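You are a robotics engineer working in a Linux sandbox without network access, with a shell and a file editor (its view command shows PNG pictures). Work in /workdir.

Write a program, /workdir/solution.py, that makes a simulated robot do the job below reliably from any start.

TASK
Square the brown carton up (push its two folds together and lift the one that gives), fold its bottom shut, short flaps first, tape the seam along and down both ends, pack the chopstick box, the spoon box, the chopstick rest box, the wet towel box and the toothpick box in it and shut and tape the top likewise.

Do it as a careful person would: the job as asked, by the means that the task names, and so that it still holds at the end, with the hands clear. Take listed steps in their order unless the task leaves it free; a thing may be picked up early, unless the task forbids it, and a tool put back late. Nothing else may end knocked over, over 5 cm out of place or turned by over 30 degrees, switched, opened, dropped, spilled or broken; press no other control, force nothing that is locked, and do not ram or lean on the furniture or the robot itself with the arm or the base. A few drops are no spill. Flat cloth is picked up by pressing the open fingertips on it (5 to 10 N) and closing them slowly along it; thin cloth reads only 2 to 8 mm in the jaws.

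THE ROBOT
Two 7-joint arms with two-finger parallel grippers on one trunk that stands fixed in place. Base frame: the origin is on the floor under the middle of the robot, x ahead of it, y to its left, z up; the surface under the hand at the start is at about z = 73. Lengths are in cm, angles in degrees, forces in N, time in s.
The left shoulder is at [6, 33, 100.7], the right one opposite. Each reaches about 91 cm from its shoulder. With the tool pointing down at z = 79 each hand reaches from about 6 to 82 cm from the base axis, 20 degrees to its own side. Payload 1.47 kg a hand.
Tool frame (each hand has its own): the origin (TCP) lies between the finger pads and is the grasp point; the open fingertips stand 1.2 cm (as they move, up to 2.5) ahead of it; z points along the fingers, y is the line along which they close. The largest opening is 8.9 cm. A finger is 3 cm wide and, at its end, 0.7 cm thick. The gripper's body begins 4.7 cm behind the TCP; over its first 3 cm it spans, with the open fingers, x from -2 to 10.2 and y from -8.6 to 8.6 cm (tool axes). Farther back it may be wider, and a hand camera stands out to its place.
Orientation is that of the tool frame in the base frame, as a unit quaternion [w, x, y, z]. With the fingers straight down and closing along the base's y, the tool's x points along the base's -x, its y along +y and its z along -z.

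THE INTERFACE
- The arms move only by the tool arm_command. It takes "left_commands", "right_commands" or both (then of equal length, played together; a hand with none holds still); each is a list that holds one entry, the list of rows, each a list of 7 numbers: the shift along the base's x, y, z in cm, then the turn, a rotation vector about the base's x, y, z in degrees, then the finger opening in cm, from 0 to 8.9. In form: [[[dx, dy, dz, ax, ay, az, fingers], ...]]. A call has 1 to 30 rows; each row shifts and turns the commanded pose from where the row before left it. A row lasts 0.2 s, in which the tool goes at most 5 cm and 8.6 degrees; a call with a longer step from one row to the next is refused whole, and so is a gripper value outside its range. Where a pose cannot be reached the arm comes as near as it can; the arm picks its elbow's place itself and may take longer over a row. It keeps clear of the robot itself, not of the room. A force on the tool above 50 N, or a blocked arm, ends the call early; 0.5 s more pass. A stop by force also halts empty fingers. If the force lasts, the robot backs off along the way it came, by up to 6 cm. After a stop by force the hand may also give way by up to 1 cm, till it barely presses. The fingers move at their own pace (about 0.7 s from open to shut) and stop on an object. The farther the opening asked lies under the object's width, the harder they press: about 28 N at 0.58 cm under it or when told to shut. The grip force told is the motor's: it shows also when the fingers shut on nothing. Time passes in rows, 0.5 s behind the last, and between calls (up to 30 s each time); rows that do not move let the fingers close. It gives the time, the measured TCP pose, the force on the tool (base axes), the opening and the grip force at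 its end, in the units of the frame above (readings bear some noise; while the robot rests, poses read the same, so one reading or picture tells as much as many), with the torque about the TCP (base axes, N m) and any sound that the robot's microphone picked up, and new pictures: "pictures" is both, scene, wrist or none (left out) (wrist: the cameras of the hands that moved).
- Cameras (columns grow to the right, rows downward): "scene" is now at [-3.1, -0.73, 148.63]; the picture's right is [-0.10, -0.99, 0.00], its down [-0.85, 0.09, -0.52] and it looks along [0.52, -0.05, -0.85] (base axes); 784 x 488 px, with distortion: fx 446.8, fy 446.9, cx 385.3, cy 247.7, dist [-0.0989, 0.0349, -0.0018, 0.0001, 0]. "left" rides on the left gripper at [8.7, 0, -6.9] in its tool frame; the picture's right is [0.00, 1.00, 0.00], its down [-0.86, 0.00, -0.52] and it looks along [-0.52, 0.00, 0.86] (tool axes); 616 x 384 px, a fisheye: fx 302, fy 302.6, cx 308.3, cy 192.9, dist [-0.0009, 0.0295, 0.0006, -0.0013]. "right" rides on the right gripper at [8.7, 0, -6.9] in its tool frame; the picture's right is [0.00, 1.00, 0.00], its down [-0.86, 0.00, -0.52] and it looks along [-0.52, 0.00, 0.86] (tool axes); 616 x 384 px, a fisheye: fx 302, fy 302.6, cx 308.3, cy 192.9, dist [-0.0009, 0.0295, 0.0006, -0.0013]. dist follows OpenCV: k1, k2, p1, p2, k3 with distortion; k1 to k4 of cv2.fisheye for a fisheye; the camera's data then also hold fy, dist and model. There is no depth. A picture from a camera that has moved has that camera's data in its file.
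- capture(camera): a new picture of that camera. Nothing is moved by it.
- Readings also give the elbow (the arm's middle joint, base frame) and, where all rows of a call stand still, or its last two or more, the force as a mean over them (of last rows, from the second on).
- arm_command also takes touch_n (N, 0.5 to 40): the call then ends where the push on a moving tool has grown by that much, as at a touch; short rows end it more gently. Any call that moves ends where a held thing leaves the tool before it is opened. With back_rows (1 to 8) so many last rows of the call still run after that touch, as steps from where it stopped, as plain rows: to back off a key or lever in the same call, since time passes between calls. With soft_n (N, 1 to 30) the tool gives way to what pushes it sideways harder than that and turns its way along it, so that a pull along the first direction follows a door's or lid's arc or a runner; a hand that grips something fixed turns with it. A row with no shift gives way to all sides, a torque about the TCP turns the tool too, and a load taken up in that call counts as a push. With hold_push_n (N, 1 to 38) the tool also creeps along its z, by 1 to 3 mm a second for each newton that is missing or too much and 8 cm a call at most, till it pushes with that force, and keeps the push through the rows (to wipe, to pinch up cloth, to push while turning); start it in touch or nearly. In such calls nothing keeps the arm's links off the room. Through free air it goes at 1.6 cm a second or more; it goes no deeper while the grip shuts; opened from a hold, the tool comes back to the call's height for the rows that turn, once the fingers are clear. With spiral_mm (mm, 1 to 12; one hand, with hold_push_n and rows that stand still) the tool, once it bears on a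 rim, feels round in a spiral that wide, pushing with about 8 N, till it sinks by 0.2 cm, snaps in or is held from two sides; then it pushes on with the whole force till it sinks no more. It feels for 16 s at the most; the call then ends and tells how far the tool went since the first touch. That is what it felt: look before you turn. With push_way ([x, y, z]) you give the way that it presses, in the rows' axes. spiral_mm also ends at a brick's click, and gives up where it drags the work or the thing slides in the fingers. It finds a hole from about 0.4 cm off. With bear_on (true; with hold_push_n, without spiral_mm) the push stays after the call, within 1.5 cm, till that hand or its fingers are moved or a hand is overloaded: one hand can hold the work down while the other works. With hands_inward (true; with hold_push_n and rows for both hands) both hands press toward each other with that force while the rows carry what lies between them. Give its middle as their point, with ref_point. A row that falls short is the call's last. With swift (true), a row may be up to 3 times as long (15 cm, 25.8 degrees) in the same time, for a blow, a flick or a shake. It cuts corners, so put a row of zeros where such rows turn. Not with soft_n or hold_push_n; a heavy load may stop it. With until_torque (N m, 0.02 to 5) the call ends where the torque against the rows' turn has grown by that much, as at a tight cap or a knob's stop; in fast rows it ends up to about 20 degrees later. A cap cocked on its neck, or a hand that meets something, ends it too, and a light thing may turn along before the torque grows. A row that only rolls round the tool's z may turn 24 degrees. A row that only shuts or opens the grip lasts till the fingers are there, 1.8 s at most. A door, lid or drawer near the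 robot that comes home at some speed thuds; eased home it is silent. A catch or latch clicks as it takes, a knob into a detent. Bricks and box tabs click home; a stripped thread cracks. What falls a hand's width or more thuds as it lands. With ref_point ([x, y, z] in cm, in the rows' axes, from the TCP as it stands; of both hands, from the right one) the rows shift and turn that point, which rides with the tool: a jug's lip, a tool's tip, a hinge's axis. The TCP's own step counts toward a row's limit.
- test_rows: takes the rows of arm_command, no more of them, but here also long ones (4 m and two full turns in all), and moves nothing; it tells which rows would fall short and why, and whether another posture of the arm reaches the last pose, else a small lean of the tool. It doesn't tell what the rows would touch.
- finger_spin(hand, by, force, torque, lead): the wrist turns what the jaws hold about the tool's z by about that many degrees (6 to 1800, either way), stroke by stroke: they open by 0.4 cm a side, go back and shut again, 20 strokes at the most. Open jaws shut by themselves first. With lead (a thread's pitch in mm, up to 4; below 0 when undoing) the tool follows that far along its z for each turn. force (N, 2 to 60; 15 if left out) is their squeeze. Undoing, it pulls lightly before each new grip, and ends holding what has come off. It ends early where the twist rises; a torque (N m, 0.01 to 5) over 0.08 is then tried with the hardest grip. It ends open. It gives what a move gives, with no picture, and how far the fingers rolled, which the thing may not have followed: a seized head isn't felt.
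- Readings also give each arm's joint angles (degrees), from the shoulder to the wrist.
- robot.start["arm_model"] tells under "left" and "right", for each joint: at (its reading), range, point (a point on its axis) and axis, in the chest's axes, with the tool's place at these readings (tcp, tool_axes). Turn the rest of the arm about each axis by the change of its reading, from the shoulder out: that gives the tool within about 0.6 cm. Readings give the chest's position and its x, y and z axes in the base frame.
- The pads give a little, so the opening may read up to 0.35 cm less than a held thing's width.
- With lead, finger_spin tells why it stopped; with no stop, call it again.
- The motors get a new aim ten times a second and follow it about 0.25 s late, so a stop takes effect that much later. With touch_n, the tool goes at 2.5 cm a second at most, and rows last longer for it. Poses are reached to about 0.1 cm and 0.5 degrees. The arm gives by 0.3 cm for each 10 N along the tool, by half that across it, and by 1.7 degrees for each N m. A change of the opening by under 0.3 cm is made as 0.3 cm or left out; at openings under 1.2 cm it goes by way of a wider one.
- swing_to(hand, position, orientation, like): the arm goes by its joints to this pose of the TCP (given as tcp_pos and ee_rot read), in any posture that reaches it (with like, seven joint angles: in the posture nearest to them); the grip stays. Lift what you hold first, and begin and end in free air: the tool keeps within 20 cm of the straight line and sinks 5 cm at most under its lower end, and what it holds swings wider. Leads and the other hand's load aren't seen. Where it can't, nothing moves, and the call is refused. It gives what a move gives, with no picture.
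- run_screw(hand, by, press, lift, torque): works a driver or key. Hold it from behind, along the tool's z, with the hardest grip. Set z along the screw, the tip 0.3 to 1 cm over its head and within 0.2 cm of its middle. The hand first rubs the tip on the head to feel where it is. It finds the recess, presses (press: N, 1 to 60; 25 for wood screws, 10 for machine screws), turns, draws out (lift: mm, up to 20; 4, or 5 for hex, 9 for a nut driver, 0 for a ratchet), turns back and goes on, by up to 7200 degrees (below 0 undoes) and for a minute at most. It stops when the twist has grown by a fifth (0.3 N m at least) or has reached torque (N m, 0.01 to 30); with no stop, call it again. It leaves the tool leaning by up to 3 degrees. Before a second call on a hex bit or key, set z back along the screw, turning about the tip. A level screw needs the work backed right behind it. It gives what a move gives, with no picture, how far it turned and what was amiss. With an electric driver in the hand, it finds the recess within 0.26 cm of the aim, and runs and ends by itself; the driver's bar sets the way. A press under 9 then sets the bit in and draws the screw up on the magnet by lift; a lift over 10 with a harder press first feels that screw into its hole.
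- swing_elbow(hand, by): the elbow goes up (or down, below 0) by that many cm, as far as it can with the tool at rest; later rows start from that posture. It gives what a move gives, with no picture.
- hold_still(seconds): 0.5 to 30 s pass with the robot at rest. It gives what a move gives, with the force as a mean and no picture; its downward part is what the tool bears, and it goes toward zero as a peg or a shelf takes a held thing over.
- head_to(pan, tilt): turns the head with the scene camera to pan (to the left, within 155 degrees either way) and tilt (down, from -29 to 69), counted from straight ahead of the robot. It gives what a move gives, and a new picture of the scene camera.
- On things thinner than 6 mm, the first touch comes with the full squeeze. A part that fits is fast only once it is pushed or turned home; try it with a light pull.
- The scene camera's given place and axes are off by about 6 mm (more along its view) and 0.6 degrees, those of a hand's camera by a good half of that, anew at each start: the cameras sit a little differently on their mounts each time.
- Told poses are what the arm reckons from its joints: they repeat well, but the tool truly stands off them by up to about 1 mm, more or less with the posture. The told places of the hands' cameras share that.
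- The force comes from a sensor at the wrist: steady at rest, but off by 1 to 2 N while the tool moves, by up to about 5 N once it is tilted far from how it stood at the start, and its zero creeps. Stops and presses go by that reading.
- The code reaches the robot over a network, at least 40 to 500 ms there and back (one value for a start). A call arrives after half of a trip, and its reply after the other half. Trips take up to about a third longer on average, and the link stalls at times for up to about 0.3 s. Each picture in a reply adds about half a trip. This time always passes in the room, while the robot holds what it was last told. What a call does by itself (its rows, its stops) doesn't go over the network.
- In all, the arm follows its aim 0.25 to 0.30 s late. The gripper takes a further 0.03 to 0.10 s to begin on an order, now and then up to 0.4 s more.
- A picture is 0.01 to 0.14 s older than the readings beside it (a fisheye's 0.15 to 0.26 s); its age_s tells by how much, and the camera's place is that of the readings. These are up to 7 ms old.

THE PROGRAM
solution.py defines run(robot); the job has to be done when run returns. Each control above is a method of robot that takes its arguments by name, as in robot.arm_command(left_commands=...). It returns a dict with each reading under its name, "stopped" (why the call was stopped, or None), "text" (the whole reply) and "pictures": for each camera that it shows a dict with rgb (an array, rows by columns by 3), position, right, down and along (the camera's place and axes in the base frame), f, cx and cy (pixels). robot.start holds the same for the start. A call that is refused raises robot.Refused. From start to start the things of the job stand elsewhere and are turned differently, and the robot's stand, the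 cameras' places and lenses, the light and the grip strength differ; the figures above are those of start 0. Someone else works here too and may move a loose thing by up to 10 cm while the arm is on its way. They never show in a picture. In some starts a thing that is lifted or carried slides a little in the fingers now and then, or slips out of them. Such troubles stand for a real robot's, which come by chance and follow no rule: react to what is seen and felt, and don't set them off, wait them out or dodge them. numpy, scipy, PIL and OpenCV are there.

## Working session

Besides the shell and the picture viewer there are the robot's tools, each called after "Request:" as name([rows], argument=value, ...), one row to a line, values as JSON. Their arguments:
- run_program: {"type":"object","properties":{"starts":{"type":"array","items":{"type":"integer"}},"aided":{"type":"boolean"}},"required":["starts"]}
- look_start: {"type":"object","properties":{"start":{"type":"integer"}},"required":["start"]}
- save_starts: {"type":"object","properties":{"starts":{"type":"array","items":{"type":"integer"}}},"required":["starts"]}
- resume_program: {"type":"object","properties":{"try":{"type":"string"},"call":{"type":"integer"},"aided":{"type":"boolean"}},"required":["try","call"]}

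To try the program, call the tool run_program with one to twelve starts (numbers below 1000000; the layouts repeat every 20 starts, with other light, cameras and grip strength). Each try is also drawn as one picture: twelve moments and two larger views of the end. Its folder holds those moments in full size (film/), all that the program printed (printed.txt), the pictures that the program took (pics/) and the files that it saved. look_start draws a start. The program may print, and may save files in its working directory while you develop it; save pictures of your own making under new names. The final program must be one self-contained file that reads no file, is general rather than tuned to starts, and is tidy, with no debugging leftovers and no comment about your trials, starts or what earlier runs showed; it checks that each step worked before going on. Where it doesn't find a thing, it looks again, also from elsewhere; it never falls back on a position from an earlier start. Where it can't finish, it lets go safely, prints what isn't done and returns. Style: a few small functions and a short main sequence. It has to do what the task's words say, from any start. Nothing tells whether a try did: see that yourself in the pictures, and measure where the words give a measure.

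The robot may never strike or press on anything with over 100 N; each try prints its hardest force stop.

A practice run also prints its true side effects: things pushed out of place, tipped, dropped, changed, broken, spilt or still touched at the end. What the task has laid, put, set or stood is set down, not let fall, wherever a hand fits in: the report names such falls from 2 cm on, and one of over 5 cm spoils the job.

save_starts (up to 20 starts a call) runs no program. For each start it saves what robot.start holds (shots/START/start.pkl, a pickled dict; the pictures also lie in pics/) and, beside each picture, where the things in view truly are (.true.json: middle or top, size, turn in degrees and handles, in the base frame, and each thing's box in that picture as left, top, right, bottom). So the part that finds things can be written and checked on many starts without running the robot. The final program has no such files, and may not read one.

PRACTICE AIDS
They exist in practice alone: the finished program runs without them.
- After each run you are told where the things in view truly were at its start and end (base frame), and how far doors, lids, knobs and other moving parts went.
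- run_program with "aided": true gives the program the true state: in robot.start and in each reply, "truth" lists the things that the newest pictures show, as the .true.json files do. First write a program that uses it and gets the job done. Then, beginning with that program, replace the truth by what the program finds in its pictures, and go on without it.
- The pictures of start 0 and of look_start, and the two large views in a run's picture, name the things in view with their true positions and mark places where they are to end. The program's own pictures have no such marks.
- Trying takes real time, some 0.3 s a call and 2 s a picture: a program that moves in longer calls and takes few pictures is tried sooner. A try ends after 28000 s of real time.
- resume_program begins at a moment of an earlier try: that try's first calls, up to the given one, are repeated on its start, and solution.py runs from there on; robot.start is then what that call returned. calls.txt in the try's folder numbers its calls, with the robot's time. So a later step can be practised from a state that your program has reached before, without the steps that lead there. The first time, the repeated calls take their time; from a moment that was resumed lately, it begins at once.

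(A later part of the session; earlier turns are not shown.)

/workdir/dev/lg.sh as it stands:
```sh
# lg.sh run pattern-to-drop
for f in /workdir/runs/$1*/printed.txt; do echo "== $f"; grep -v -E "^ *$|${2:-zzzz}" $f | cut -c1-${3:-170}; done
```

Request:
run_program(starts=[0,1,2,3,6,13,16,18], aided=true)

```text
start 0: the program ran to its end; ended at 604 s after 277 calls; force stops 0; side effects: none; picture: runs/034_start0/film.png
truly, at the start (base frame, cm): brown carton middle [43.6, 10.6, 74.0], turned -90.0 degrees; chopstick box middle [47.3, -44.5, 75.3], turned 166.0 degrees; brown carton inside top [39.1, 10.6, 82.6], turned -90.0 degrees; spoon box middle [32.3, 33.6, 75.6], turned -88.0 degrees; chopstick rest box middle [40.3, 33.1, 75.3], turned -93.0 degrees; wet towel box middle [48.4, 36.8, 75.6], turned 74.0 degrees; toothpick box middle [59.9, 30.8, 75.4], turned -14.0 degrees; brown carton back bottom flap middle [34.2, -6.4, 75.0], turned to 0.0 degrees (shut 90.0, open 0.0); brown carton back wall middle [43.5, -6.4, 75.0], turned to 178.0 degrees (shut 90.0, open 0.0); teal prep board middle [44.1, 1.1, 73.4], turned -90.0 degrees; brown carton back top flap middle [52.9, -6.4, 75.0], turned to 0.0 degrees (shut 90.0, open 0.0); brown carton left wall middle [43.6, 14.1, 74.7], turned to 2.0 degrees (shut 90.0, open 0.0); brown carton left bottom flap middle [34.6, 14.1, 74.7], turned to 0.0 degrees (shut 90.0, open 0.0); brown carton front bottom flap middle [34.2, 10.6, 74.0], turned to 0.0 degrees (shut 90.0, open 0.0); brown carton left top flap middle [52.6, 14.1, 74.7], turned to 0.0 degrees (shut 90.0, open 0.0); red tape gun middle [43.9, -28.4, 76.7], turned 0.0 degrees
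truly, at the end (base frame, cm): brown carton middle [57.9, 0.0, 79.0], turned -89.0 degrees; chopstick box middle [55.6, -0.3, 76.0], turned -89.0 degrees; brown carton inside top [49.2, -0.1, 74.6], turned -89.0 degrees; spoon box middle [32.4, 33.6, 75.6], turned -88.0 degrees; chopstick rest box middle [40.3, 33.2, 75.3], turned -93.0 degrees; wet towel box middle [48.4, 36.8, 75.6], turned 74.0 degrees; toothpick box middle [59.9, 30.8, 75.4], turned -14.0 degrees; brown carton left top flap middle [49.0, 12.1, 88.0], turned to 0.6 degrees (shut 90.0, open 0.0); brown carton right top flap middle [49.4, -12.1, 88.0], turned to 1.4 degrees (shut 90.0, open 0.0); brown carton back top flap middle [40.6, -0.1, 88.4], turned to 1.2 degrees (shut 90.0, open 0.0); red tape gun middle [43.8, -28.1, 76.7], turned 0.0 degrees; brown carton left wall middle [49.0, 12.1, 79.0], turned to 90.3 degrees (shut 90.0, open 0.0)
truly, parts that move: brown carton back bottom flap turns from 90 (shut) to 0 (open) degrees: 0 at the start, -1.5 to 90.3 on the way, 90.1 at the end; brown carton back wall turns from 90 (shut) to 0 (open) degrees: 178 at the start, 45 to 178 on the way, 89.7 at the end; brown carton back top flap turns from 90 (shut) to 0 (open) degrees: 0 at the start, -0.2 to 6.5 on the way, 1.2 at the end; brown carton left wall turns from 90 (shut) to 0 (open) degrees: 2 at the start, 2 to 135 on the way, 90.3 at the end; brown carton left bottom flap turns from 90 (shut) to 0 (open) degrees: 0 at the start, 0 to 97 on the way, 89.9 at the end; brown carton front bottom flap turns from 90 (shut) to 0 (open) degrees: 0 at the start, -1.5 to 90.3 on the way, 90.1 at the end; brown carton left top flap turns from 90 (shut) to 0 (open) degrees: 0 at the start, 0 to 3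 on the way, 0.6 at the end; brown carton front top flap turns from 90 (shut) to 0 (open) degrees: 0 at the start, -0.2 to 3.7 on the way, -0.2 at the end

start 1: the program ran to its end; ended at 148 s after 67 calls; force stops 0; side effects: none; picture: runs/034_start1/film.png
truly, at the start (base frame, cm): brown carton middle [65.5, 10.5, 74.0], turned -90.0 degrees; chopstick box middle [70.1, -44.4, 75.3], turned 146.0 degrees; brown carton inside top [61.0, 10.6, 82.6], turned -90.0 degrees; spoon box middle [54.4, 33.6, 75.6], turned -88.0 degrees; chopstick rest box middle [62.4, 33.0, 75.3], turned -93.0 degrees; wet towel box middle [70.4, 33.5, 75.6], turned -89.0 degrees; toothpick box middle [78.6, 37.1, 75.4], turned -168.0 degrees; brown carton back bottom flap middle [56.0, -6.4, 75.0], turned to 0.0 degrees (shut 90.0, open 0.0); brown carton right bottom flap middle [56.3, -9.9, 74.3], turned to -0.0 degrees (shut 90.0, open 0.0); brown carton back wall middle [65.3, -6.5, 75.0], turned to 178.0 degrees (shut 90.0, open 0.0); red tape gun middle [65.5, -28.5, 76.7], turned 0.0 degrees; teal prep board middle [65.9, 1.0, 73.4], turned -90.0 degrees; brown carton front bottom flap middle [56.1, 10.6, 74.0], turned to 0.0 degrees (shut 90.0, open 0.0); brown carton back top flap middle [74.7, -6.6, 75.0], turned to 0.0 degrees (shut 90.0, open 0.0); brown carton left bottom flap middle [56.5, 14.1, 74.7], turned to 0.0 degrees (shut 90.0, open 0.0); brown carton left wall middle [65.5, 14.0, 74.7], turned to 2.0 degrees (shut 90.0, open 0.0)
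truly, at the end (base frame, cm): brown carton middle [66.0, 6.4, 74.0], turned -91.0 degrees; chopstick box middle [70.1, -44.4, 75.3], turned 146.0 degrees; spoon box middle [54.4, 33.6, 75.6], turned -88.0 degrees; chopstick rest box middle [62.4, 33.1, 75.3], turned -93.0 degrees; wet towel box middle [70.4, 33.5, 75.6], turned -89.0 degrees; toothpick box middle [78.6, 37.1, 75.4], turned -168.0 degrees; brown carton back bottom flap middle [56.6, 7.6, 91.3], turned to 0.0 degrees (shut 90.0, open 0.0)
truly, parts that move: brown carton back bottom flap turns from 90 (shut) to 0 (open) degrees: 0 at the start, 0 to 0 on the way, 0 at the end; brown carton right bottom flap turns from 90 (shut) to 0 (open) degrees: -0 at the start, -0 to -0 on the way, -0 at the end; brown carton back wall turns from 90 (shut) to 0 (open) degrees: 178 at the start, 45 to 178 on the way, 87 at the end; brown carton front bottom flap turns from 90 (shut) to 0 (open) degrees: 0 at the start, 0 to 0.4 on the way, 0.4 at the end; brown carton back top flap turns from 90 (shut) to 0 (open) degrees: 0 at the start, 0 to 0 on the way, 0 at the end; brown carton left bottom flap turns from 90 (shut) to 0 (open) degrees: 0 at the start, 0 to 0 on the way, 0 at the end; brown carton left wall turns from 90 (shut) to 0 (open) degrees: 2 at the start, 2 to 135 on the way, 93 at the end; brown carton left top flap turns from 90 (shut) to 0 (open) degrees: 0 at the start, 0 to 0 on the way, 0 at the end

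start 2: the program ran to its end; ended at 1142 s after 603 calls; force stops 0; side effects: none; picture: runs/034_start2/film.png
truly, at the start (base frame, cm): brown carton middle [43.9, 4.3, 74.0], turned -89.0 degrees; chopstick box middle [45.4, -47.2, 75.3], turned 1.0 degrees; brown carton inside top [39.4, 4.2, 82.6], turned -89.0 degrees; spoon box middle [33.0, 26.3, 75.6], turned -92.0 degrees; chopstick rest box middle [40.5, 27.8, 75.3], turned -86.0 degrees; wet towel box middle [48.1, 27.4, 75.6], turned -88.0 degrees; toothpick box middle [59.4, 29.4, 75.4], turned 145.0 degrees; brown carton back wall middle [44.2, -12.7, 75.0], turned to 178.0 degrees (shut 90.0, open 0.0); teal prep board middle [44.6, -5.2, 73.4], turned -89.0 degrees; brown carton back top flap middle [53.6, -12.5, 75.0], turned to 0.0 degrees (shut 90.0, open 0.0); brown carton back bottom flap middle [34.8, -12.9, 75.0], turned to 0.0 degrees (shut 90.0, open 0.0); brown carton left wall middle [43.8, 7.8, 74.7], turned to 2.0 degrees (shut 90.0, open 0.0); brown carton front top flap middle [53.3, 4.5, 74.0], turned to 0.0 degrees (shut 90.0, open 0.0); brown carton left top flap middle [52.8, 8.0, 74.7], turned to 0.0 degrees (shut 90.0, open 0.0); brown carton front bottom flap middle [34.5, 4.1, 74.0], turned to 0.0 degrees (shut 90.0, open 0.0); brown carton left bottom flap middle [34.8, 7.6, 74.7], turned to 0.0 degrees (shut 90.0, open 0.0)
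truly, at the end (base frame, cm): brown carton middle [59.9, -1.5, 79.0], turned -91.0 degrees; chopstick box middle [57.7, -1.8, 76.0], turned 89.0 degrees; spoon box middle [45.3, 2.8, 76.3], turned -91.0 degrees; wet towel box middle [51.3, -5.4, 79.3], turned -91.0 degrees; toothpick box middle [51.8, 5.5, 76.1], turned 89.0 degrees; brown carton right top flap middle [51.1, -9.3, 83.7], turned to 90.0 degrees (shut 90.0, open 0.0); red tape gun middle [51.1, -37.5, 78.7], turned 79.0 degrees; brown carton left top flap middle [51.4, 6.5, 83.7], turned to 90.0 degrees (shut 90.0, open 0.0)
truly, parts that move: brown carton back wall turns from 90 (shut) to 0 (open) degrees: 178 at the start, 45 to 178 on the way, 90.2 at the end; brown carton back top flap turns from 90 (shut) to 0 (open) degrees: 0 at the start, -1.5 to 90.3 on the way, 90.3 at the end; brown carton back bottom flap turns from 90 (shut) to 0 (open) degrees: 0 at the start, 0 to 90.3 on the way, 90 at the end; brown carton left wall turns from 90 (shut) to 0 (open) degrees: 2 at the start, 2 to 135 on the way, 89.8 at the end; brown carton front top flap turns from 90 (shut) to 0 (open) degrees: 0 at the start, -2.4 to 90.3 on the way, 90.2 at the end; brown carton left top flap turns from 90 (shut) to 0 (open) degrees: 0 at the start, 0 to 93.4 on the way, 90 at the end; brown carton front bottom flap turns from 90 (shut) to 0 (open) degrees: 0 at the start, -1.2 to 90.3 on the way, 90 at the end; brown carton left bottom flap turns from 90 (shut) to 0 (open) degrees: 0 at the start, 0 to 98.7 on the way, 89.7 at the end

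start 3: the program ran to its end; ended at 1193 s after 588 calls; force stops 0; side effects: none; picture: runs/034_start3/film.png
truly, at the start (base frame, cm): brown carton middle [48.9, 5.4, 74.0], turned -89.0 degrees; chopstick box middle [50.2, -46.1, 75.3], turned 1.0 degrees; brown carton inside top [44.5, 5.4, 82.6], turned -89.0 degrees; spoon box middle [37.3, 28.3, 75.6], turned -87.0 degrees; chopstick rest box middle [45.3, 27.9, 75.3], turned -92.0 degrees; wet towel box middle [54.6, 37.0, 75.6], turned 97.0 degrees; toothpick box middle [64.3, 28.9, 75.4], turned 99.0 degrees; brown carton back bottom flap middle [39.8, -11.7, 75.0], turned to 0.0 degrees (shut 90.0, open 0.0); brown carton back wall middle [49.2, -11.6, 75.0], turned to 178.0 degrees (shut 90.0, open 0.0); brown carton front bottom flap middle [39.6, 5.3, 74.0], turned to 0.0 degrees (shut 90.0, open 0.0); teal prep board middle [49.6, -4.1, 73.4], turned -89.0 degrees; brown carton left bottom flap middle [39.9, 8.8, 74.7], turned to 0.0 degrees (shut 90.0, open 0.0); brown carton left wall middle [48.9, 8.9, 74.7], turned to 2.0 degrees (shut 90.0, open 0.0); brown carton back top flap middle [58.6, -11.4, 75.0], turned to 0.0 degrees (shut 90.0, open 0.0); brown carton front top flap middle [58.3, 5.6, 74.0], turned to 0.0 degrees (shut 90.0, open 0.0); brown carton left top flap middle [57.9, 9.1, 74.7], turned to 0.0 degrees (shut 90.0, open 0.0)
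truly, at the end (base frame, cm): brown carton middle [62.8, -0.6, 79.0], turned -92.0 degrees; chopstick box middle [60.5, -0.4, 76.0], turned 88.0 degrees; spoon box middle [48.3, 3.8, 76.3], turned -91.0 degrees; wet towel box middle [54.5, -4.3, 79.3], turned 89.0 degrees; toothpick box middle [54.9, 6.8, 76.1], turned 89.0 degrees; brown carton left top flap middle [54.3, 7.5, 83.7], turned to 90.0 degrees (shut 90.0, open 0.0); brown carton right top flap middle [53.9, -8.2, 83.7], turned to 90.0 degrees (shut 90.0, open 0.0)
truly, parts that move: brown carton back bottom flap turns from 90 (shut) to 0 (open) degrees: 0 at the start, -2.9 to 90.3 on the way, 90 at the end; brown carton back wall turns from 90 (shut) to 0 (open) degrees: 178 at the start, 45 to 178 on the way, 89.8 at the end; brown carton front bottom flap turns from 90 (shut) to 0 (open) degrees: 0 at the start, -3.2 to 90.3 on the way, 90 at the end; brown carton left bottom flap turns from 90 (shut) to 0 (open) degrees: 0 at the start, 0 to 95.4 on the way, 89.7 at the end; brown carton left wall turns from 90 (shut) to 0 (open) degrees: 2 at the start, 2 to 135 on the way, 90.2 at the end; brown carton back top flap turns from 90 (shut) to 0 (open) degrees: 0 at the start, -0.4 to 90.3 on the way, 90.3 at the end; brown carton front top flap turns from 90 (shut) to 0 (open) degrees: 0 at the start, -1.9 to 90.3 on the way, 90.3 at the end; brown carton left top flap turns from 90 (shut) to 0 (open) degrees: 0 at the start, 0 to 92.8 on the way, 90 at the end

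start 6: the program ran to its end; ended at 434 s after 219 calls; force stops 0; side effects: ware gun on the floor; picture: runs/034_start6/film.png
truly, at the start (base frame, cm): brown carton middle [49.4, 21.0, 74.0], turned -90.0 degrees; chopstick box middle [58.1, -32.2, 75.3], turned 169.0 degrees; brown carton inside top [44.9, 21.0, 82.6], turned -90.0 degrees; spoon box middle [35.0, 48.2, 75.6], turned 82.0 degrees; chopstick rest box middle [46.6, 51.3, 75.3], turned -176.0 degrees; wet towel box middle [66.4, 50.3, 75.6], turned 169.0 degrees; toothpick box middle [64.2, 39.1, 75.4], turned -149.0 degrees; brown carton back wall middle [49.3, 4.0, 75.0], turned to 178.0 degrees (shut 90.0, open 0.0); brown carton back top flap middle [58.7, 4.0, 75.0], turned to 0.0 degrees (shut 90.0, open 0.0); brown carton back bottom flap middle [39.9, 4.1, 75.0], turned to 0.0 degrees (shut 90.0, open 0.0); teal prep board middle [49.8, 11.5, 73.4], turned -90.0 degrees; red tape gun middle [49.5, -18.0, 76.7], turned 0.0 degrees; brown carton front top flap middle [58.8, 20.9, 74.0], turned to 0.0 degrees (shut 90.0, open 0.0); brown carton front bottom flap middle [40.0, 21.1, 74.0], turned to 0.0 degrees (shut 90.0, open 0.0); brown carton left wall middle [49.4, 24.5, 74.7], turned to 2.0 degrees (shut 90.0, open 0.0); brown carton left top flap middle [58.4, 24.5, 74.7], turned to 0.0 degrees (shut 90.0, open 0.0)
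truly, at the end (base frame, cm): brown carton middle [45.0, 4.4, 87.4], turned -84.0 degrees; chopstick box middle [58.1, -32.2, 75.3], turned 169.0 degrees; brown carton inside top [53.7, 5.3, 91.9], turned -84.0 degrees; spoon box middle [35.0, 48.2, 75.6], turned 82.0 degrees; chopstick rest box middle [46.6, 51.3, 75.3], turned -176.0 degrees; wet towel box middle [66.4, 50.3, 75.6], turned 169.0 degrees; toothpick box middle [64.2, 39.1, 75.4], turned -149.0 degrees; brown carton front bottom flap middle [48.4, 4.8, 95.2], turned to 52.2 degrees (shut 90.0, open 0.0); brown carton left bottom flap middle [52.8, 13.2, 92.3], turned to 87.5 degrees (shut 90.0, open 0.0); brown carton left wall middle [52.4, 17.5, 87.4], turned to 89.9 degrees (shut 90.0, open 0.0); brown carton back bottom flap middle [58.9, 5.9, 95.2], turned to 52.2 degrees (shut 90.0, open 0.0); brown carton right bottom flap middle [54.5, -2.5, 92.3], turned to 87.5 degrees (shut 90.0, open 0.0)
truly, parts that move: brown carton back wall turns from 90 (shut) to 0 (open) degrees: 178 at the start, 45 to 178 on the way, 90.1 at the end; brown carton back top flap turns from 90 (shut) to 0 (open) degrees: 0 at the start, -0.5 to 5.2 on the way, 1.5 at the end; brown carton back bottom flap turns from 90 (shut) to 0 (open) degrees: 0 at the start, 0 to 90.3 on the way, 52.2 at the end; brown carton front top flap turns from 90 (shut) to 0 (open) degrees: 0 at the start, -1.5 to 3.1 on the way, -1.3 at the end; brown carton front bottom flap turns from 90 (shut) to 0 (open) degrees: 0 at the start, -1.7 to 90.3 on the way, 52.2 at the end; brown carton left wall turns from 90 (shut) to 0 (open) degrees: 2 at the start, 2 to 135 on the way, 89.9 at the end; brown carton left top flap turns from 90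 (shut) to 0 (open) degrees: 0 at the start, 0 to 0 on the way, 0 at the end; brown carton left bottom flap turns from 90 (shut) to 0 (open) degrees: 0 at the start, 0 to 99.1 on the way, 87.5 at the end

start 13: the program ran to its end; ended at 95 s after 60 calls; force stops 0; side effects: none; picture: runs/034_start13/film.png
truly, at the start (base frame, cm): brown carton middle [44.8, -2.4, 74.0], turned -91.0 degrees; chopstick box middle [38.2, -56.0, 75.3], turned -15.0 degrees; brown carton inside top [40.3, -2.3, 82.6], turned -91.0 degrees; spoon box middle [33.7, 20.8, 75.6], turned -89.0 degrees; chopstick rest box middle [42.5, 16.8, 75.3], turned 97.0 degrees; wet towel box middle [49.7, 20.6, 75.6], turned -90.0 degrees; toothpick box middle [58.8, 13.8, 75.4], turned 36.0 degrees; brown carton back wall middle [44.6, -19.3, 75.0], turned to 178.0 degrees (shut 90.0, open 0.0); brown carton back bottom flap middle [35.2, -19.2, 75.0], turned to 0.0 degrees (shut 90.0, open 0.0); brown carton back top flap middle [53.9, -19.5, 75.0], turned to 0.0 degrees (shut 90.0, open 0.0); teal prep board middle [45.2, -11.9, 73.4], turned -91.0 degrees; brown carton front bottom flap middle [35.4, -2.2, 74.0], turned to 0.0 degrees (shut 90.0, open 0.0); red tape gun middle [44.6, -41.3, 76.7], turned -1.0 degrees; brown carton left wall middle [44.8, 1.2, 74.7], turned to 2.0 degrees (shut 90.0, open 0.0); brown carton left bottom flap middle [35.8, 1.3, 74.7], turned to 0.0 degrees (shut 90.0, open 0.0); brown carton front top flap middle [54.1, -2.5, 74.0], turned to 0.0 degrees (shut 90.0, open 0.0)
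truly, at the end (base frame, cm): brown carton middle [44.8, -2.4, 74.0], turned -91.0 degrees; chopstick box middle [38.2, -56.0, 75.3], turned -15.0 degrees; brown carton inside top [40.3, -2.3, 82.6], turned -91.0 degrees; spoon box middle [33.7, 20.8, 75.6], turned -89.0 degrees; chopstick rest box middle [42.5, 16.8, 75.3], turned 97.0 degrees; wet towel box middle [49.7, 20.6, 75.6], turned -90.0 degrees; toothpick box middle [58.8, 13.8, 75.4], turned 36.0 degrees; brown carton back bottom flap middle [35.2, -19.2, 75.0], turned to 0.0 degrees (shut 90.0, open 0.0)
truly, parts that move: brown carton back wall turns from 90 (shut) to 0 (open) degrees: 178 at the start, 178 to 178 on the way, 178 at the end; brown carton back bottom flap turns from 90 (shut) to 0 (open) degrees: 0 at the start, 0 to 0 on the way, 0 at the end; brown carton back top flap turns from 90 (shut) to 0 (open) degrees: 0 at the start, 0 to 0 on the way, 0 at the end; brown carton front bottom flap turns from 90 (shut) to 0 (open) degrees: 0 at the start, 0 to 0 on the way, 0 at the end; brown carton left wall turns from 90 (shut) to 0 (open) degrees: 2 at the start, 2 to 2 on the way, 2 at the end; brown carton left bottom flap turns from 90 (shut) to 0 (open) degrees: 0 at the start, 0 to 0 on the way, 0 at the end; brown carton front top flap turns from 90 (shut) to 0 (open) degrees: 0 at the start, 0 to 0 on the way, 0 at the end; brown carton left top flap turns from 90 (shut) to 0 (open) degrees: 0 at the start, 0 to 0 on the way, 0 at the end

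start 16: the program ran to its end; ended at 10 s after 11 calls; force stops 0; side effects: none; picture: runs/034_start16/film.png
truly, at the start (base frame, cm): brown carton middle [39.1, 9.1, 74.0], turned -91.0 degrees; chopstick box middle [38.6, -46.8, 75.3], turned -146.0 degrees; brown carton inside top [34.7, 9.1, 82.6], turned -91.0 degrees; spoon box middle [24.6, 30.8, 75.6], turned -95.0 degrees; chopstick rest box middle [37.1, 34.7, 75.3], turned -121.0 degrees; wet towel box middle [54.6, 39.4, 75.6], turned 77.0 degrees; toothpick box middle [52.8, 23.6, 75.4], turned -4.0 degrees; brown carton back top flap middle [48.4, -8.0, 75.0], turned to 0.0 degrees (shut 90.0, open 0.0); brown carton back wall middle [39.0, -7.9, 75.0], turned to 178.0 degrees (shut 90.0, open 0.0); teal prep board middle [39.5, -0.4, 73.4], turned -91.0 degrees; brown carton front top flap middle [48.5, 9.0, 74.0], turned to 0.0 degrees (shut 90.0, open 0.0); brown carton left top flap middle [48.2, 12.5, 74.7], turned to 0.0 degrees (shut 90.0, open 0.0); carton leaflet middle [75.4, 5.0, 86.3], turned -103.0 degrees; brown carton back bottom flap middle [29.6, -7.8, 75.0], turned to 0.0 degrees (shut 90.0, open 0.0); brown carton left wall middle [39.2, 12.6, 74.7], turned to 2.0 degrees (shut 90.0, open 0.0); red tape gun middle [39.1, -29.9, 76.7], turned -1.0 degrees
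truly, at the end (base frame, cm): brown carton middle [39.1, 9.1, 74.0], turned -91.0 degrees; chopstick box middle [38.6, -46.8, 75.3], turned -146.0 degrees; brown carton inside top [34.7, 9.1, 82.6], turned -91.0 degrees; spoon box middle [24.6, 30.8, 75.6], turned -95.0 degrees; chopstick rest box middle [37.1, 34.7, 75.3], turned -121.0 degrees; wet towel box middle [54.6, 39.4, 75.6], turned 77.0 degrees; toothpick box middle [52.8, 23.6, 75.4], turned -4.0 degrees; red tape gun middle [39.1, -29.9, 76.7], turned -1.0 degrees
truly, parts that move: brown carton back top flap turns from 90 (shut) to 0 (open) degrees: 0 at the start, 0 to 0 on the way, 0 at the end; brown carton back wall turns from 90 (shut) to 0 (open) degrees: 178 at the start, 178 to 178 on the way, 178 at the end; brown carton front top flap turns from 90 (shut) to 0 (open) degrees: 0 at the start, 0 to 0 on the way, 0 at the end; brown carton left top flap turns from 90 (shut) to 0 (open) degrees: 0 at the start, 0 to 0 on the way, 0 at the end; brown carton back bottom flap turns from 90 (shut) to 0 (open) degrees: 0 at the start, 0 to 0 on the way, 0 at the end; brown carton left wall turns from 90 (shut) to 0 (open) degrees: 2 at the start, 2 to 2 on the way, 2 at the end

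start 18: the program ran to its end; ended at 137 s after 67 calls; force stops 0; side effects: none; picture: runs/034_start18/film.png
truly, at the start (base frame, cm): chopstick box middle [70.1, -42.5, 75.2], turned 5.0 degrees; brown carton inside top [59.9, 13.7, 82.6], turned -90.0 degrees; spoon box middle [53.3, 36.7, 75.6], turned -88.0 degrees; chopstick rest box middle [61.3, 36.2, 75.3], turned -93.0 degrees; wet towel box middle [69.3, 36.6, 75.6], turned -89.0 degrees; toothpick box middle [77.3, 38.9, 75.4], turned 167.0 degrees; brown carton left bottom flap middle [55.4, 17.2, 74.7], turned to 0.0 degrees (shut 90.0, open 0.0); brown carton back bottom flap middle [54.9, -3.3, 75.0], turned to 0.0 degrees (shut 90.0, open 0.0); brown carton front bottom flap middle [55.0, 13.7, 74.0], turned to 0.0 degrees (shut 90.0, open 0.0); brown carton right bottom flap middle [55.2, -6.8, 74.3], turned to -0.0 degrees (shut 90.0, open 0.0); brown carton left wall middle [64.4, 17.2, 74.7], turned to 2.0 degrees (shut 90.0, open 0.0); brown carton back wall middle [64.3, -3.3, 75.0], turned to 178.0 degrees (shut 90.0, open 0.0); teal prep board middle [64.8, 4.1, 73.4], turned -90.0 degrees; brown carton left top flap middle [73.4, 17.1, 74.7], turned to 0.0 degrees (shut 90.0, open 0.0)
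truly, at the end (base frame, cm): brown carton middle [64.8, 9.7, 74.0], turned -92.0 degrees; chopstick box middle [70.1, -42.5, 75.2], turned 5.0 degrees; spoon box middle [53.3, 36.7, 75.6], turned -88.0 degrees; chopstick rest box middle [61.3, 36.4, 75.3], turned -93.0 degrees; wet towel box middle [69.3, 36.6, 75.6], turned -89.0 degrees; toothpick box middle [77.3, 38.9, 75.4], turned 167.0 degrees; brown carton back bottom flap middle [55.5, 10.8, 91.3], turned to 0.0 degrees (shut 90.0, open 0.0)
truly, parts that move: brown carton left bottom flap turns from 90 (shut) to 0 (open) degrees: 0 at the start, 0 to 0 on the way, 0 at the end; brown carton back bottom flap turns from 90 (shut) to 0 (open) degrees: 0 at the start, 0 to 0 on the way, 0 at the end; brown carton front bottom flap turns from 90 (shut) to 0 (open) degrees: 0 at the start, 0 to 0.2 on the way, 0.2 at the end; brown carton right bottom flap turns from 90 (shut) to 0 (open) degrees: -0 at the start, -0 to -0 on the way, -0 at the end; brown carton left wall turns from 90 (shut) to 0 (open) degrees: 2 at the start, 2 to 135 on the way, 92.9 at the end; brown carton back wall turns from 90 (shut) to 0 (open) degrees: 178 at the start, 45 to 178 on the way, 87.1 at the end; brown carton left top flap turns from 90 (shut) to 0 (open) degrees: 0 at the start, 0 to 0 on the way, 0 at the end; brown carton front top flap turns from 90 (shut) to 0 (open) degrees: 0 at the start, 0 to 0 on the way, 0 at the end
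```

```bash
cd /workdir; sh dev/lg.sh 034_start2 'both|squeeze|swing|board |press' 190
```

```text
== /workdir/runs/034_start2/printed.txt
    3 find spoon box [33.2 25.8] -90 q 0.66 err [ 0.2 -0.5  2. ]
   12 survey spoon box [33.2 26. ] -92.0 q 0.71 err [ 0.2 -0.3  0. ]
   20 survey spoon box [32.7 26.2] -92.0 q 0.69 err [-0.3 -0.1  0. ]
   20 mount left [ 0.6 -2.5  0.2] l[33.2 32.6 92.5]F[0 0 0]w8.9
   25 find tape gun [ 42.2 -36.6] 0 q 0.70 err None
   33 survey tape gun [ 41.5 -36.6] 2.0 q 0.48 err [ 0.5 -0.1  1. ]
   40 survey tape gun [ 41.1 -36.2] 2.0 q 0.47 err [0.1 0.2 1. ]
   40 mount right [ 1.8 -1.9  0.5] r[ 42.2 -27.2  92.3]F[0 0 0]w8.9
   46 find carton [44.6 -4.8] 5 q 0.65 err [ 0.5 -0.3  4. ]
   51 survey carton [44.  -4.8] 0.5 q 0.48 err [-0.1 -0.3 -0.5]
   73 gap 42.86 l[41.  17.8 76.4]F[0 1 1]w0.0 r[ 41.3 -25.   76.4]F[0 0 0]w0.0
   84 angles W 62.0 - 118.0 B 0.0 -0.0 0.1 0.0 T 0.0 -0.0 0.0 - [44.2, 5.3, 74.0] -89.0 0
  106 held l[40.8 31.  98.5]F[0 0 0]w0.0 r[41.3 -0.9 87.7]F[-4 -8 15]w5.2
  117 STOP stopped in row 3 (right hand): the held thing left the tool; the commanded pose is now the
  124 angles W 93.0 93.0 87.0 B 0.0 -0.0 - 0.0 T 0.0 -0.0 - 0.0 [44.3, -0.7, 74.0] -89.0 0
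  124 find carton [45.1 -0.2] 0.5 q 0.52 err [ 0.8  0.5 -0.5]
  129 survey carton [44.   0.5] 1.0 q 0.45 err [-0.3  1.2  0. ]
  158 down 0.4 l[50.4 14.3 89. ]F[0 1 1]w3.0 r[ 50.4 -16.2  88.9]F[ 0 -2  0]w3.0
  164 find carton [52.  -1.6] -10 q 0.42 err [  1.5  -0.7 -10. ]
  171 survey carton [50.5 -0.8] 0.0 q 0.44 err [0.  0.1 0. ]
  187 angles W 89.5 89.5 90.5 B 98.1 96.3 -0.8 0.0 T 0.0 -0.0 - - [41.8, -0.8, 87.4] -90.0 90
  200 angles W 89.3 89.3 90.7 B 95.9 95.0 -1.2 0.0 T 0.0 - - 3.2 [41.6, -0.9, 87.4] -90.0 90
  218 angles W 89.9 89.9 90.1 B 86.4 86.4 39.6 0.0 T 0.0 -0.0 - - [41.5, -0.9, 87.4] -91.0 90
  235 angles W 89.7 89.7 90.3 B 86.5 86.8 38.6 41.2 T 0.0 - - 1.9 [41.7, -0.9, 87.4] -91.0 90
  239 find carton [52.6 -1. ] 0 q 0.45 err [2.2 0.1 1. ]
  245 survey carton [50.5 -0.8] -0.5 q 0.45 err [0.1 0.3 0.5]
  262 angles W 89.9 - 90.1 B 90.0 90.0 90.3 90.3 T 0.0 - 0.7 2.7 [41.9, -0.9, 87.4] -91.0 90
  267 survey carton [50.7 -0.6] -1.0 q 0.45 err [0.1 0.4 0. ]
  270 find tape gun [ 42.2 -36.6] 0 q 0.68 err None
  276 survey tape gun [ 41.2 -36.4] 2.0 q 0.43 err None
  287 grip 28.0 l[50.9  5.8 94.2]F[ 0  0 18]w8.4 r[ 41.9 -36.4  76.8]F[ 1 -1  0]w2.2
  291 gun [ 3.8 -1.7  0. ] 67 T [-0.16, 0.0, -0.01] F [-0.8, 0.1, -1.1]
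  301 gun [ 3.8 -1.7 -0. ] 89 T [-0.03, -0.17, 0.06] F [-0.4, -0.3, -5.2]
  307 roll 0 [ -0.1 -13.4  -0.2] rip l[50.9  5.8 94.2]F[ 0  1 18]w8.5 r[ 50.3 -24.4 107.6]F[-1 -6 -5]w2.2
  318 roll 1 [ 0.  -7.2  1. ] riprip l[50.9  5.8 94.2]F[ 0  0 18]w8.5 r[ 50.7  -6.2 112. ]F[-1 -1  3]w2.2
  320 roll 2 [ 0.1 -2.2  1. ] rip l[50.9  5.8 94.2]F[ 0  0 18]w8.5 r[ 50.8  -1.2 112. ]F[ 0 -1  3]w2.2
  321 STOP stopped in row 3 (left hand): the held thing left the tool; the commanded pose is now the 
  329 roll 3 [0.1 3.9 1. ] riprip, rip r[ 50.9   9.6 111. ]F[ 0 -1 -1]w2.2
  333 roll 4 [0.2 9.9 1. ] rip, rip r[ 51.   21.2 107.7]F[-1 -1  2]w2.2
  351 corner rip l[50.7 -3.9 95.1]F[ 0  1 16]w0.0 r[ 50.9  26.3 104.5]F[ 0  5 -4]w2.2
  353 roll 5 [ 0.2 12.9 -5.8] riprip l[50.7 -3.9 95.1]F[ 0  1 15]w0.0 r[50.9 26.2 99. ]F[ 0  4 -5]w2.2
  353 gun [ 3.8 -1.7 -0. ] 90 T [0.75, -0.18, 0.07] F [-0.3, 4.1, -5.0]
      moved red tape gun [50.9, 22.1, 98.5] [45.0, -34.4, 76.7] 2.0 0
  378 gun down -0.02 r[ 41.1 -36.3  76.8]F[-2  0 -3]w2.2
  383 find carton [53.8 -1. ] 0 q 0.46 err [3.2 0.1 1. ]
  388 survey carton [50.7 -0.8] -1.0 q 0.57 err [0.1 0.3 0. ]
  392 survey carton [50.7 -0.8] -1.0 q 0.56 err [0.1 0.3 0. ]
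  420 down 0.02 l[50.3 14.3 83.9]F[0 1 0]w3.0 r[ 50.4 -16.2  83.9]F[-1 -2  0]w3.0
  427 find carton [51.4 -0.4] 0 q 0.44 err [1.  0.5 0. ]
  433 survey carton [50.4 -1. ] 0.0 q 0.55 err [-0.  -0.1  0. ]
  461 down 0.07 l[50.3 14.2 84.5]F[0 1 0]w3.0 r[ 50.3 -16.2  84.5]F[-1 -2  0]w3.0
  469 find carton [52.6 -0.4] 10 q 0.47 err [ 2.3  0.6 10. ]
  474 survey carton [50.5 -1.3] 0.0 q 0.39 err [ 0.2 -0.3  0. ]
  478 find chopstick box [ 46.4 -46.8] 0 q 0.67 err [ 1.   0.4 -1. ]
  484 survey chopstick box [ 45.4 -47.2] 1.0 q 0.74 err [0. 0. 0.]
      moved chopstick box [45.4, -47.2, 75.3] [51.9, -46.7, 75.3] 3.0 0
  491 grip r[ 45.4 -47.1  76.9]F[0 2 0]w4.3
  498 box chopstick box ([51.4, 5.4, 95.1], 90.0, 2) tcp [51.4 -1.2 96.9] carton [50.3, -1.0, 74.6] -90.0
  501 set down 17.87 r[51.5 -1.2 95.6]F[-1  0 -2]w4.2
TROUBLE pack: the chopstick box does not go in
      moved chopstick box [51.4, 5.4, 93.9] [51.9, -47.0, 75.3] 1.0 0
  511 angles W - 89.9 - B - 89.9 - - T 0.9 1.5 - 1.2 [59.0, -1.0, 79.0] -90.0 90
  515 find carton [52.6 -0.4] 10 q 0.47 err [ 2.3  0.6 10. ]
  520 survey carton [50.5 -1.3] 0.0 q 0.39 err [ 0.2 -0.3  0. ]
  524 find chopstick box [ 53.  -46.8] 0 q 0.63 err [ 1.1  0.2 -1. ]
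  529 survey chopstick box [ 51.9 -46.9] 1.5 q 0.71 err [-0.   0.1  0.5]
  537 grip r[ 51.9 -46.9  76.8]F[-1  0  2]w4.2
  544 box chopstick box ([51.5, -1.3, 95.3], 90.0, 0) tcp [51.5 -1.3 96.8] carton [50.3, -1.0, 74.6] -90.0
      moved chopstick box [51.5, -1.3, 95.2] [51.5, -1.3, 76.0] 90.0 0
  555 set down -0.13 r[51.5 -1.3 77.6]F[-1  0 -2]w4.2
      moved chopstick box [51.5, -1.3, 76.0] [57.1, -1.3, 76.0] 90.0 0
  563 pushed r[53.3 -1.3 78.4]F[-3 -1  0]w0.0
  566 box chopstick box ([57.1, -1.3, 76.0], 90.0, 0) tcp [50.5 -1.3 99.3] carton [50.7, -1.0, 74.6] -90.0
  571 find carton [52.6 -1. ] 5 q 0.48 err [2. 0. 5.]
  578 survey carton [50.9 -1.2] 0.0 q 0.39 err [ 0.3 -0.2  0. ]
  582 find spoon box [33.2 25.8] -90 q 0.67 err [ 0.2 -0.5  2. ]
  589 survey spoon box [33. 26.] -91.5 q 0.67 err [-0.  -0.3  0.5]
  598 grip l[32.9 26.  77.9]F[0 0 1]w5.0
  600 STOP stopped in row 4 (left hand): the held thing left the tool; the commanded pose is now the 
TROUBLE pack: stopped in row 4 (left hand): the held thing left the tool; the commanded pose is now the measured one
  600 angles W 89.9 - 90.1 B 89.9 - 90.1 90.1 T 0.9 1.5 - 1.2 [59.3, -1.0, 79.0] -90.0 90
  603 find carton [52.6 -1. ] 5 q 0.48 err [2. 0. 5.]
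  608 survey carton [50.7 -1.2] 0.0 q 0.40 err [ 0.1 -0.2  0. ]
  612 find spoon box [33.2 25.8] -90 q 0.67 err [ 0.3 -0.5  1. ]
  618 survey spoon box [32.8 26. ] -91.5 q 0.65 err [-0.1 -0.3 -0.5]
  627 grip l[32.8 26.  77.7]F[0 0 1]w5.0
  633 box spoon box ([49.8, 3.2, 95.6], -90.0, 0) tcp [49.8  3.  97.7] carton [50.7, -1.0, 74.6] -90.0
      moved spoon box [49.9, 3.2, 95.6] [49.9, 3.3, 76.3] -90.0 0
  644 set down -0.19 l[49.8  3.  78.5]F[ 0  0 -2]w5.0
      moved spoon box [49.9, 3.3, 76.3] [44.6, 3.2, 76.3] -90.0 0
  652 pushed l[48.7  3.  78.4]F[3 1 0]w0.0
  655 box spoon box ([44.5, 3.2, 76.3], -90.0, 0) tcp [50.8  2.9 99.2] carton [50.6, -1.0, 74.6] -90.0
  659 find carton [52.6 -1. ] 5 q 0.46 err [2.1 0.  5. ]
  665 survey carton [50.6 -0.5] 0.0 q 0.42 err [0.1 0.5 0. ]
  669 find chopstick rest box [41.  27.6] -84 q 0.58 err [ 0.5 -0.2  2. ]
  676 survey chopstick rest box [40.6 27.6] -86.5 q 0.53 err [ 0.1 -0.2 -0.5]
  684 grip l[40.6 27.9 77.2]F[0 0 0]w4.5
  688 STOP stopped in row 5 (left hand): the held thing left the tool; the commanded pose is now the 
TROUBLE pack: stopped in row 5 (left hand): the held thing left the tool; the commanded pose is now the measured one
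  688 angles W 89.9 - 90.1 B 89.8 - 90.1 90.1 T 0.9 1.4 -0.7 -0.2 [59.2, -1.0, 79.0] -90.0 90
  691 find carton [52.6 -1. ] 5 q 0.46 err [2.1 0.  5. ]
  695 survey carton [50.6 -0.5] 0.0 q 0.42 err [0.1 0.5 0. ]
  698 find chopstick rest box [41.  27.6] -90 q 0.59 err [ 0.3 -0.3 -1. ]
  704 survey chopstick rest box [40.8 27.6] -89.5 q 0.56 err [ 0.  -0.3 -0.5]
  713 grip l[40.7 27.9 77.2]F[0 0 0]w4.5
  720 box chopstick rest box ([50.6, -5.4, 95.3], -90.0, 0) tcp [50.5 -5.4 97.3] carton [50.6, -1.0, 74.6] -90.0
      moved chopstick rest box [50.6, -5.4, 95.3] [50.6, -5.4, 76.0] -90.0 0
  731 set down -0.17 l[50.6 -5.4 78. ]F[ 0  0 -1]w4.5
  737 box chopstick rest box ([50.6, -5.4, 76.0], -90.0, 0) tcp [50.6 -5.4 98.9] carton [50.6, -1.0, 74.6] -90.0
  742 find carton [52.6 -1. ] 5 q 0.46 err [2.1 0.  5. ]
  747 survey carton [50.6 -0.6] 0.0 q 0.41 err [0.1 0.4 0. ]
  751 find wet towel box [48.8 27. ] -84 q 0.55 err [ 0.7 -0.4  4. ]
  758 survey wet towel box [48.2 27.1] -88.0 q 0.76 err [ 0.1 -0.3  0. ]
  767 grip l[48.2 27.2 77.8]F[0 0 0]w4.9
  773 box wet towel box ([50.7, -5.0, 95.6], -90.0, 0) tcp [50.7 -5.1 97.8] carton [50.6, -1.0, 74.6] -90.0
  783 set down -0.22 l[50.7 -5.2 81.4]F[0 0 0]w4.9
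  787 box wet towel box ([50.7, -5.0, 79.3], -90.0, 0) tcp [50.5 -5.2 99. ] carton [50.6, -1.0, 74.6] -90.0
  792 find carton [52.6 -1. ] 5 q 0.47 err [2.1 0.  5. ]
  796 survey carton [50.6 -0.5] 0.0 q 0.42 err [0.1 0.5 0. ]
  800 find toothpick box [60.2 28.2] -36 q 0.58 err [ 0.8 -1.2 -1. ]
  808 survey toothpick box [59.3 29.3] -35.5 q 0.40 err [-0.1 -0.1 -0.5]
  816 grip l[60.5 28.4 77.5]F[0 0 0]w4.1
  822 box toothpick box ([51.0, 6.0, 95.4], 90.0, 0) tcp [50.9  4.5 97.5] carton None None
      moved toothpick box [51.0, 6.0, 95.4] [51.0, 6.0, 76.1] 90.0 0
  833 set down -0.12 l[51.   4.5 78.3]F[0 0 1]w4.1
  837 box toothpick box ([51.0, 6.0, 76.1], 90.0, 0) tcp [50.5  4.5 99.1] carton None None
  841 find carton [52.6 -1. ] 5 q 0.47 err [2.1 0.  5. ]
  848 survey carton [50.6 -0.5] 0.0 q 0.42 err [0.1 0.5 0. ]
  865 angles W 89.9 89.9 90.1 B 89.8 89.8 - 90.0 T 91.3 93.3 -0.7 -0.4 [59.2, -1.0, 79.0] -90.0 90
  878 angles W 89.9 89.9 90.1 B 89.7 89.7 90.0 90.0 T 93.4 92.6 -0.7 -1.4 [59.3, -1.0, 79.0] -90.0 90
  896 angles W 89.9 89.9 90.1 B 89.7 89.7 - 90.0 T 86.2 86.3 -0.7 38.5 [59.2, -1.1, 79.0] -90.0 90
  914 angles W 89.9 89.9 90.1 B 89.7 89.7 90.0 90.0 T 86.3 86.2 38.8 37.4 [59.3, -1.0, 79.0] -90.0 90
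  917 find carton [52. -1.] 0 q 0.57 err [1.4 0.  0. ]
  923 survey carton [50.9 -0.6] 0.0 q 0.40 err [0.3 0.4 0. ]
  940 angles W 89.9 - 90.1 B 89.7 89.7 90.0 90.0 T 89.8 89.8 90.0 90.0 [59.3, -1.0, 79.0] -90.0 90
  946 survey carton [50.9 -0.6] 0.0 q 0.43 err [0.3 0.4 0. ]
  950 find tape gun [ 42.2 -36.6] 0 q 0.68 err None
  954 survey tape gun [ 41.2 -36.2] 2.5 q 0.42 err None
  966 grip 28.3 l[51.2  5.8 85.8]F[-1  0 16]w8.4 r[ 42.  -36.3  76.8]F[ 1 -1  0]w2.2
  970 gun [ 3.7 -1.8  0.2] 67 T [-0.15, 0.0, -0.01] F [-0.7, -0.1, -2.0]
  980 gun [ 3.8 -1.7  0. ] 90 T [-0.04, -0.19, 0.12] F [-0.3, -0.7, -5.6]
  985 roll 0 [  0.3 -12.9   0.2] ripsnap, rip l[51.2  5.8 85.8]F[-1  0 15]w8.4 r[ 51.  -24.3  99.7]F[ 0 -3 -3]w2.2
  996 roll 1 [ 0.3 -7.2  0.7] riprip l[51.2  5.8 85.8]F[-1  0 15]w8.4 r[ 51.   -6.3 103.6]F[ 0 -1  1]w2.2
  998 roll 2 [ 0.3 -2.3  0.7] rip, rip l[51.2  5.8 85.8]F[ 0  0 15]w8.4 r[ 51.   -1.3 103.6]F[-1 -1  2]w2.2
 1000 STOP stopped in row 3 (left hand): the held thing left the tool; the commanded pose is now the 
 1008 roll 3 [0.2 3.8 0.7] rip, rip l[ 54.6  41.4 111.6]F[0 0 0]w0.0 r[ 51.    9.5 102.5]F[ 0 -1 -2]w2.2
 1012 roll 4 [0.3 9.7 0.7] rip, rip l[ 54.6  41.4 111.6]F[0 0 0]w0.0 r[51.1 21.2 99.1]F[ 0 -1  1]w2.2
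 1032 corner  l[51.  -3.8 86.7]F[-3  2 15]w0.0 r[51.  25.6 96.5]F[ 0  4 -1]w2.2
 1034 roll 5 [ 0.2 13.1 -2. ]  l[51.  -3.8 86.6]F[-2  0 14]w0.0 r[50.5 27.1 93.8]F[ 0 29 27]w2.6
 1046 STOP stopped in row 18 (right hand): the held thing left the tool; the commanded pose is now th
TROUBLE seal: the tape does not take
 1049 angles W - 89.8 90.2 B - 89.7 - - T 90.0 90.0 90.3 90.3 [59.5, -1.3, 79.0] -90.0 90
 1051 find carton [52. -1.] 0 q 0.50 err [1.2 0.3 0. ]
 1058 survey carton [51.1 -1.2] -0.5 q 0.45 err [ 0.3  0.1 -0.5]
 1074 angles W 89.8 - 90.2 B 89.7 89.7 90.0 90.0 T 90.0 90.0 90.2 90.3 [59.6, -1.3, 79.0] -90.0 90
 1079 survey carton [51.2 -0.9] -0.5 q 0.39 err [ 0.3  0.4 -0.5]
 1082 find tape gun [ 47.  -34.2] -30 q 0.31 err None
 1088 survey tape gun [ 58.8 -22.3] -10.5 q 0.22 err None
 1090 survey tape gun [ 56.6 -30.2] -9.0 q 0.13 err None
 1093 survey tape gun [ 58. -26.] -10.5 q 0.14 err None
TROUBLE seal: the tape gun is not where it was seen
 1093 angles W 89.8 - 90.2 B 89.7 89.7 90.0 90.0 T 90.0 90.0 90.2 90.3 [59.7, -1.4, 79.0] -91.0 90
 1095 STOP stopped in row 3 (left hand): the held thing left the tool; the commanded pose is now the 
 1099 find carton [52.6 -1.6] -5 q 0.50 err [ 1.6 -0.4 -4. ]
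 1103 survey carton [51.2 -1.2] -0.5 q 0.46 err [0.2 0.  0.5]
 1117 angles W 89.8 - 90.2 B 89.7 89.7 90.0 90.0 T 90.0 90.0 90.2 90.3 [59.8, -1.4, 79.0] -91.0 90
 1122 survey carton [51.4 -1. ] -0.5 q 0.38 err [0.3 0.3 0.5]
 1125 find tape gun [ 47.  -34.2] -30 q 0.31 err None
 1130 survey tape gun [ 58.6 -22.3] -11.0 q 0.22 err None
 1133 survey tape gun [ 56.8 -29.8] -7.0 q 0.13 err None
 1137 survey tape gun [ 58.  -26.1] -9.0 q 0.13 err None
TROUBLE seal: the tape gun is not where it was seen
 1137 angles W 89.8 - 90.2 B 89.7 89.7 90.0 90.0 T 90.0 90.0 90.2 90.3 [59.9, -1.5, 79.0] -91.0 90
 1138 STOP stopped in row 3 (left hand): the held thing left the tool; the commanded pose is now the 
Traceback (most recent call last):
  File "solution.py", line 368, in g
    try: f(robot)
         ~^^^^^^^
  File "solution.py", line 817, in run
    attempt(body, seal, SHUT, spot, board, set())
    ~~~~~~~^^^^^^^^^^^^^^^^^^^^^^^^^^^^^^^^^^^^^^
  File "solution.py", line 791, in attempt
    return step(body, *args)
  File "solution.py", line 719, in seal
    gun, again = take_gun(body, board), bool(laid)
                 ~~~~~~~~^^^^^^^^^^^^^
  File "solution.py", line 631, in take_gun
    gun = survey(body, 'right', GUN, gun)
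  File "solution.py", line 415, in survey
    raise Trouble(f'the {thing.name} is not where it was seen')
<run_path>.Trouble: the tape gun is not where it was seen
```

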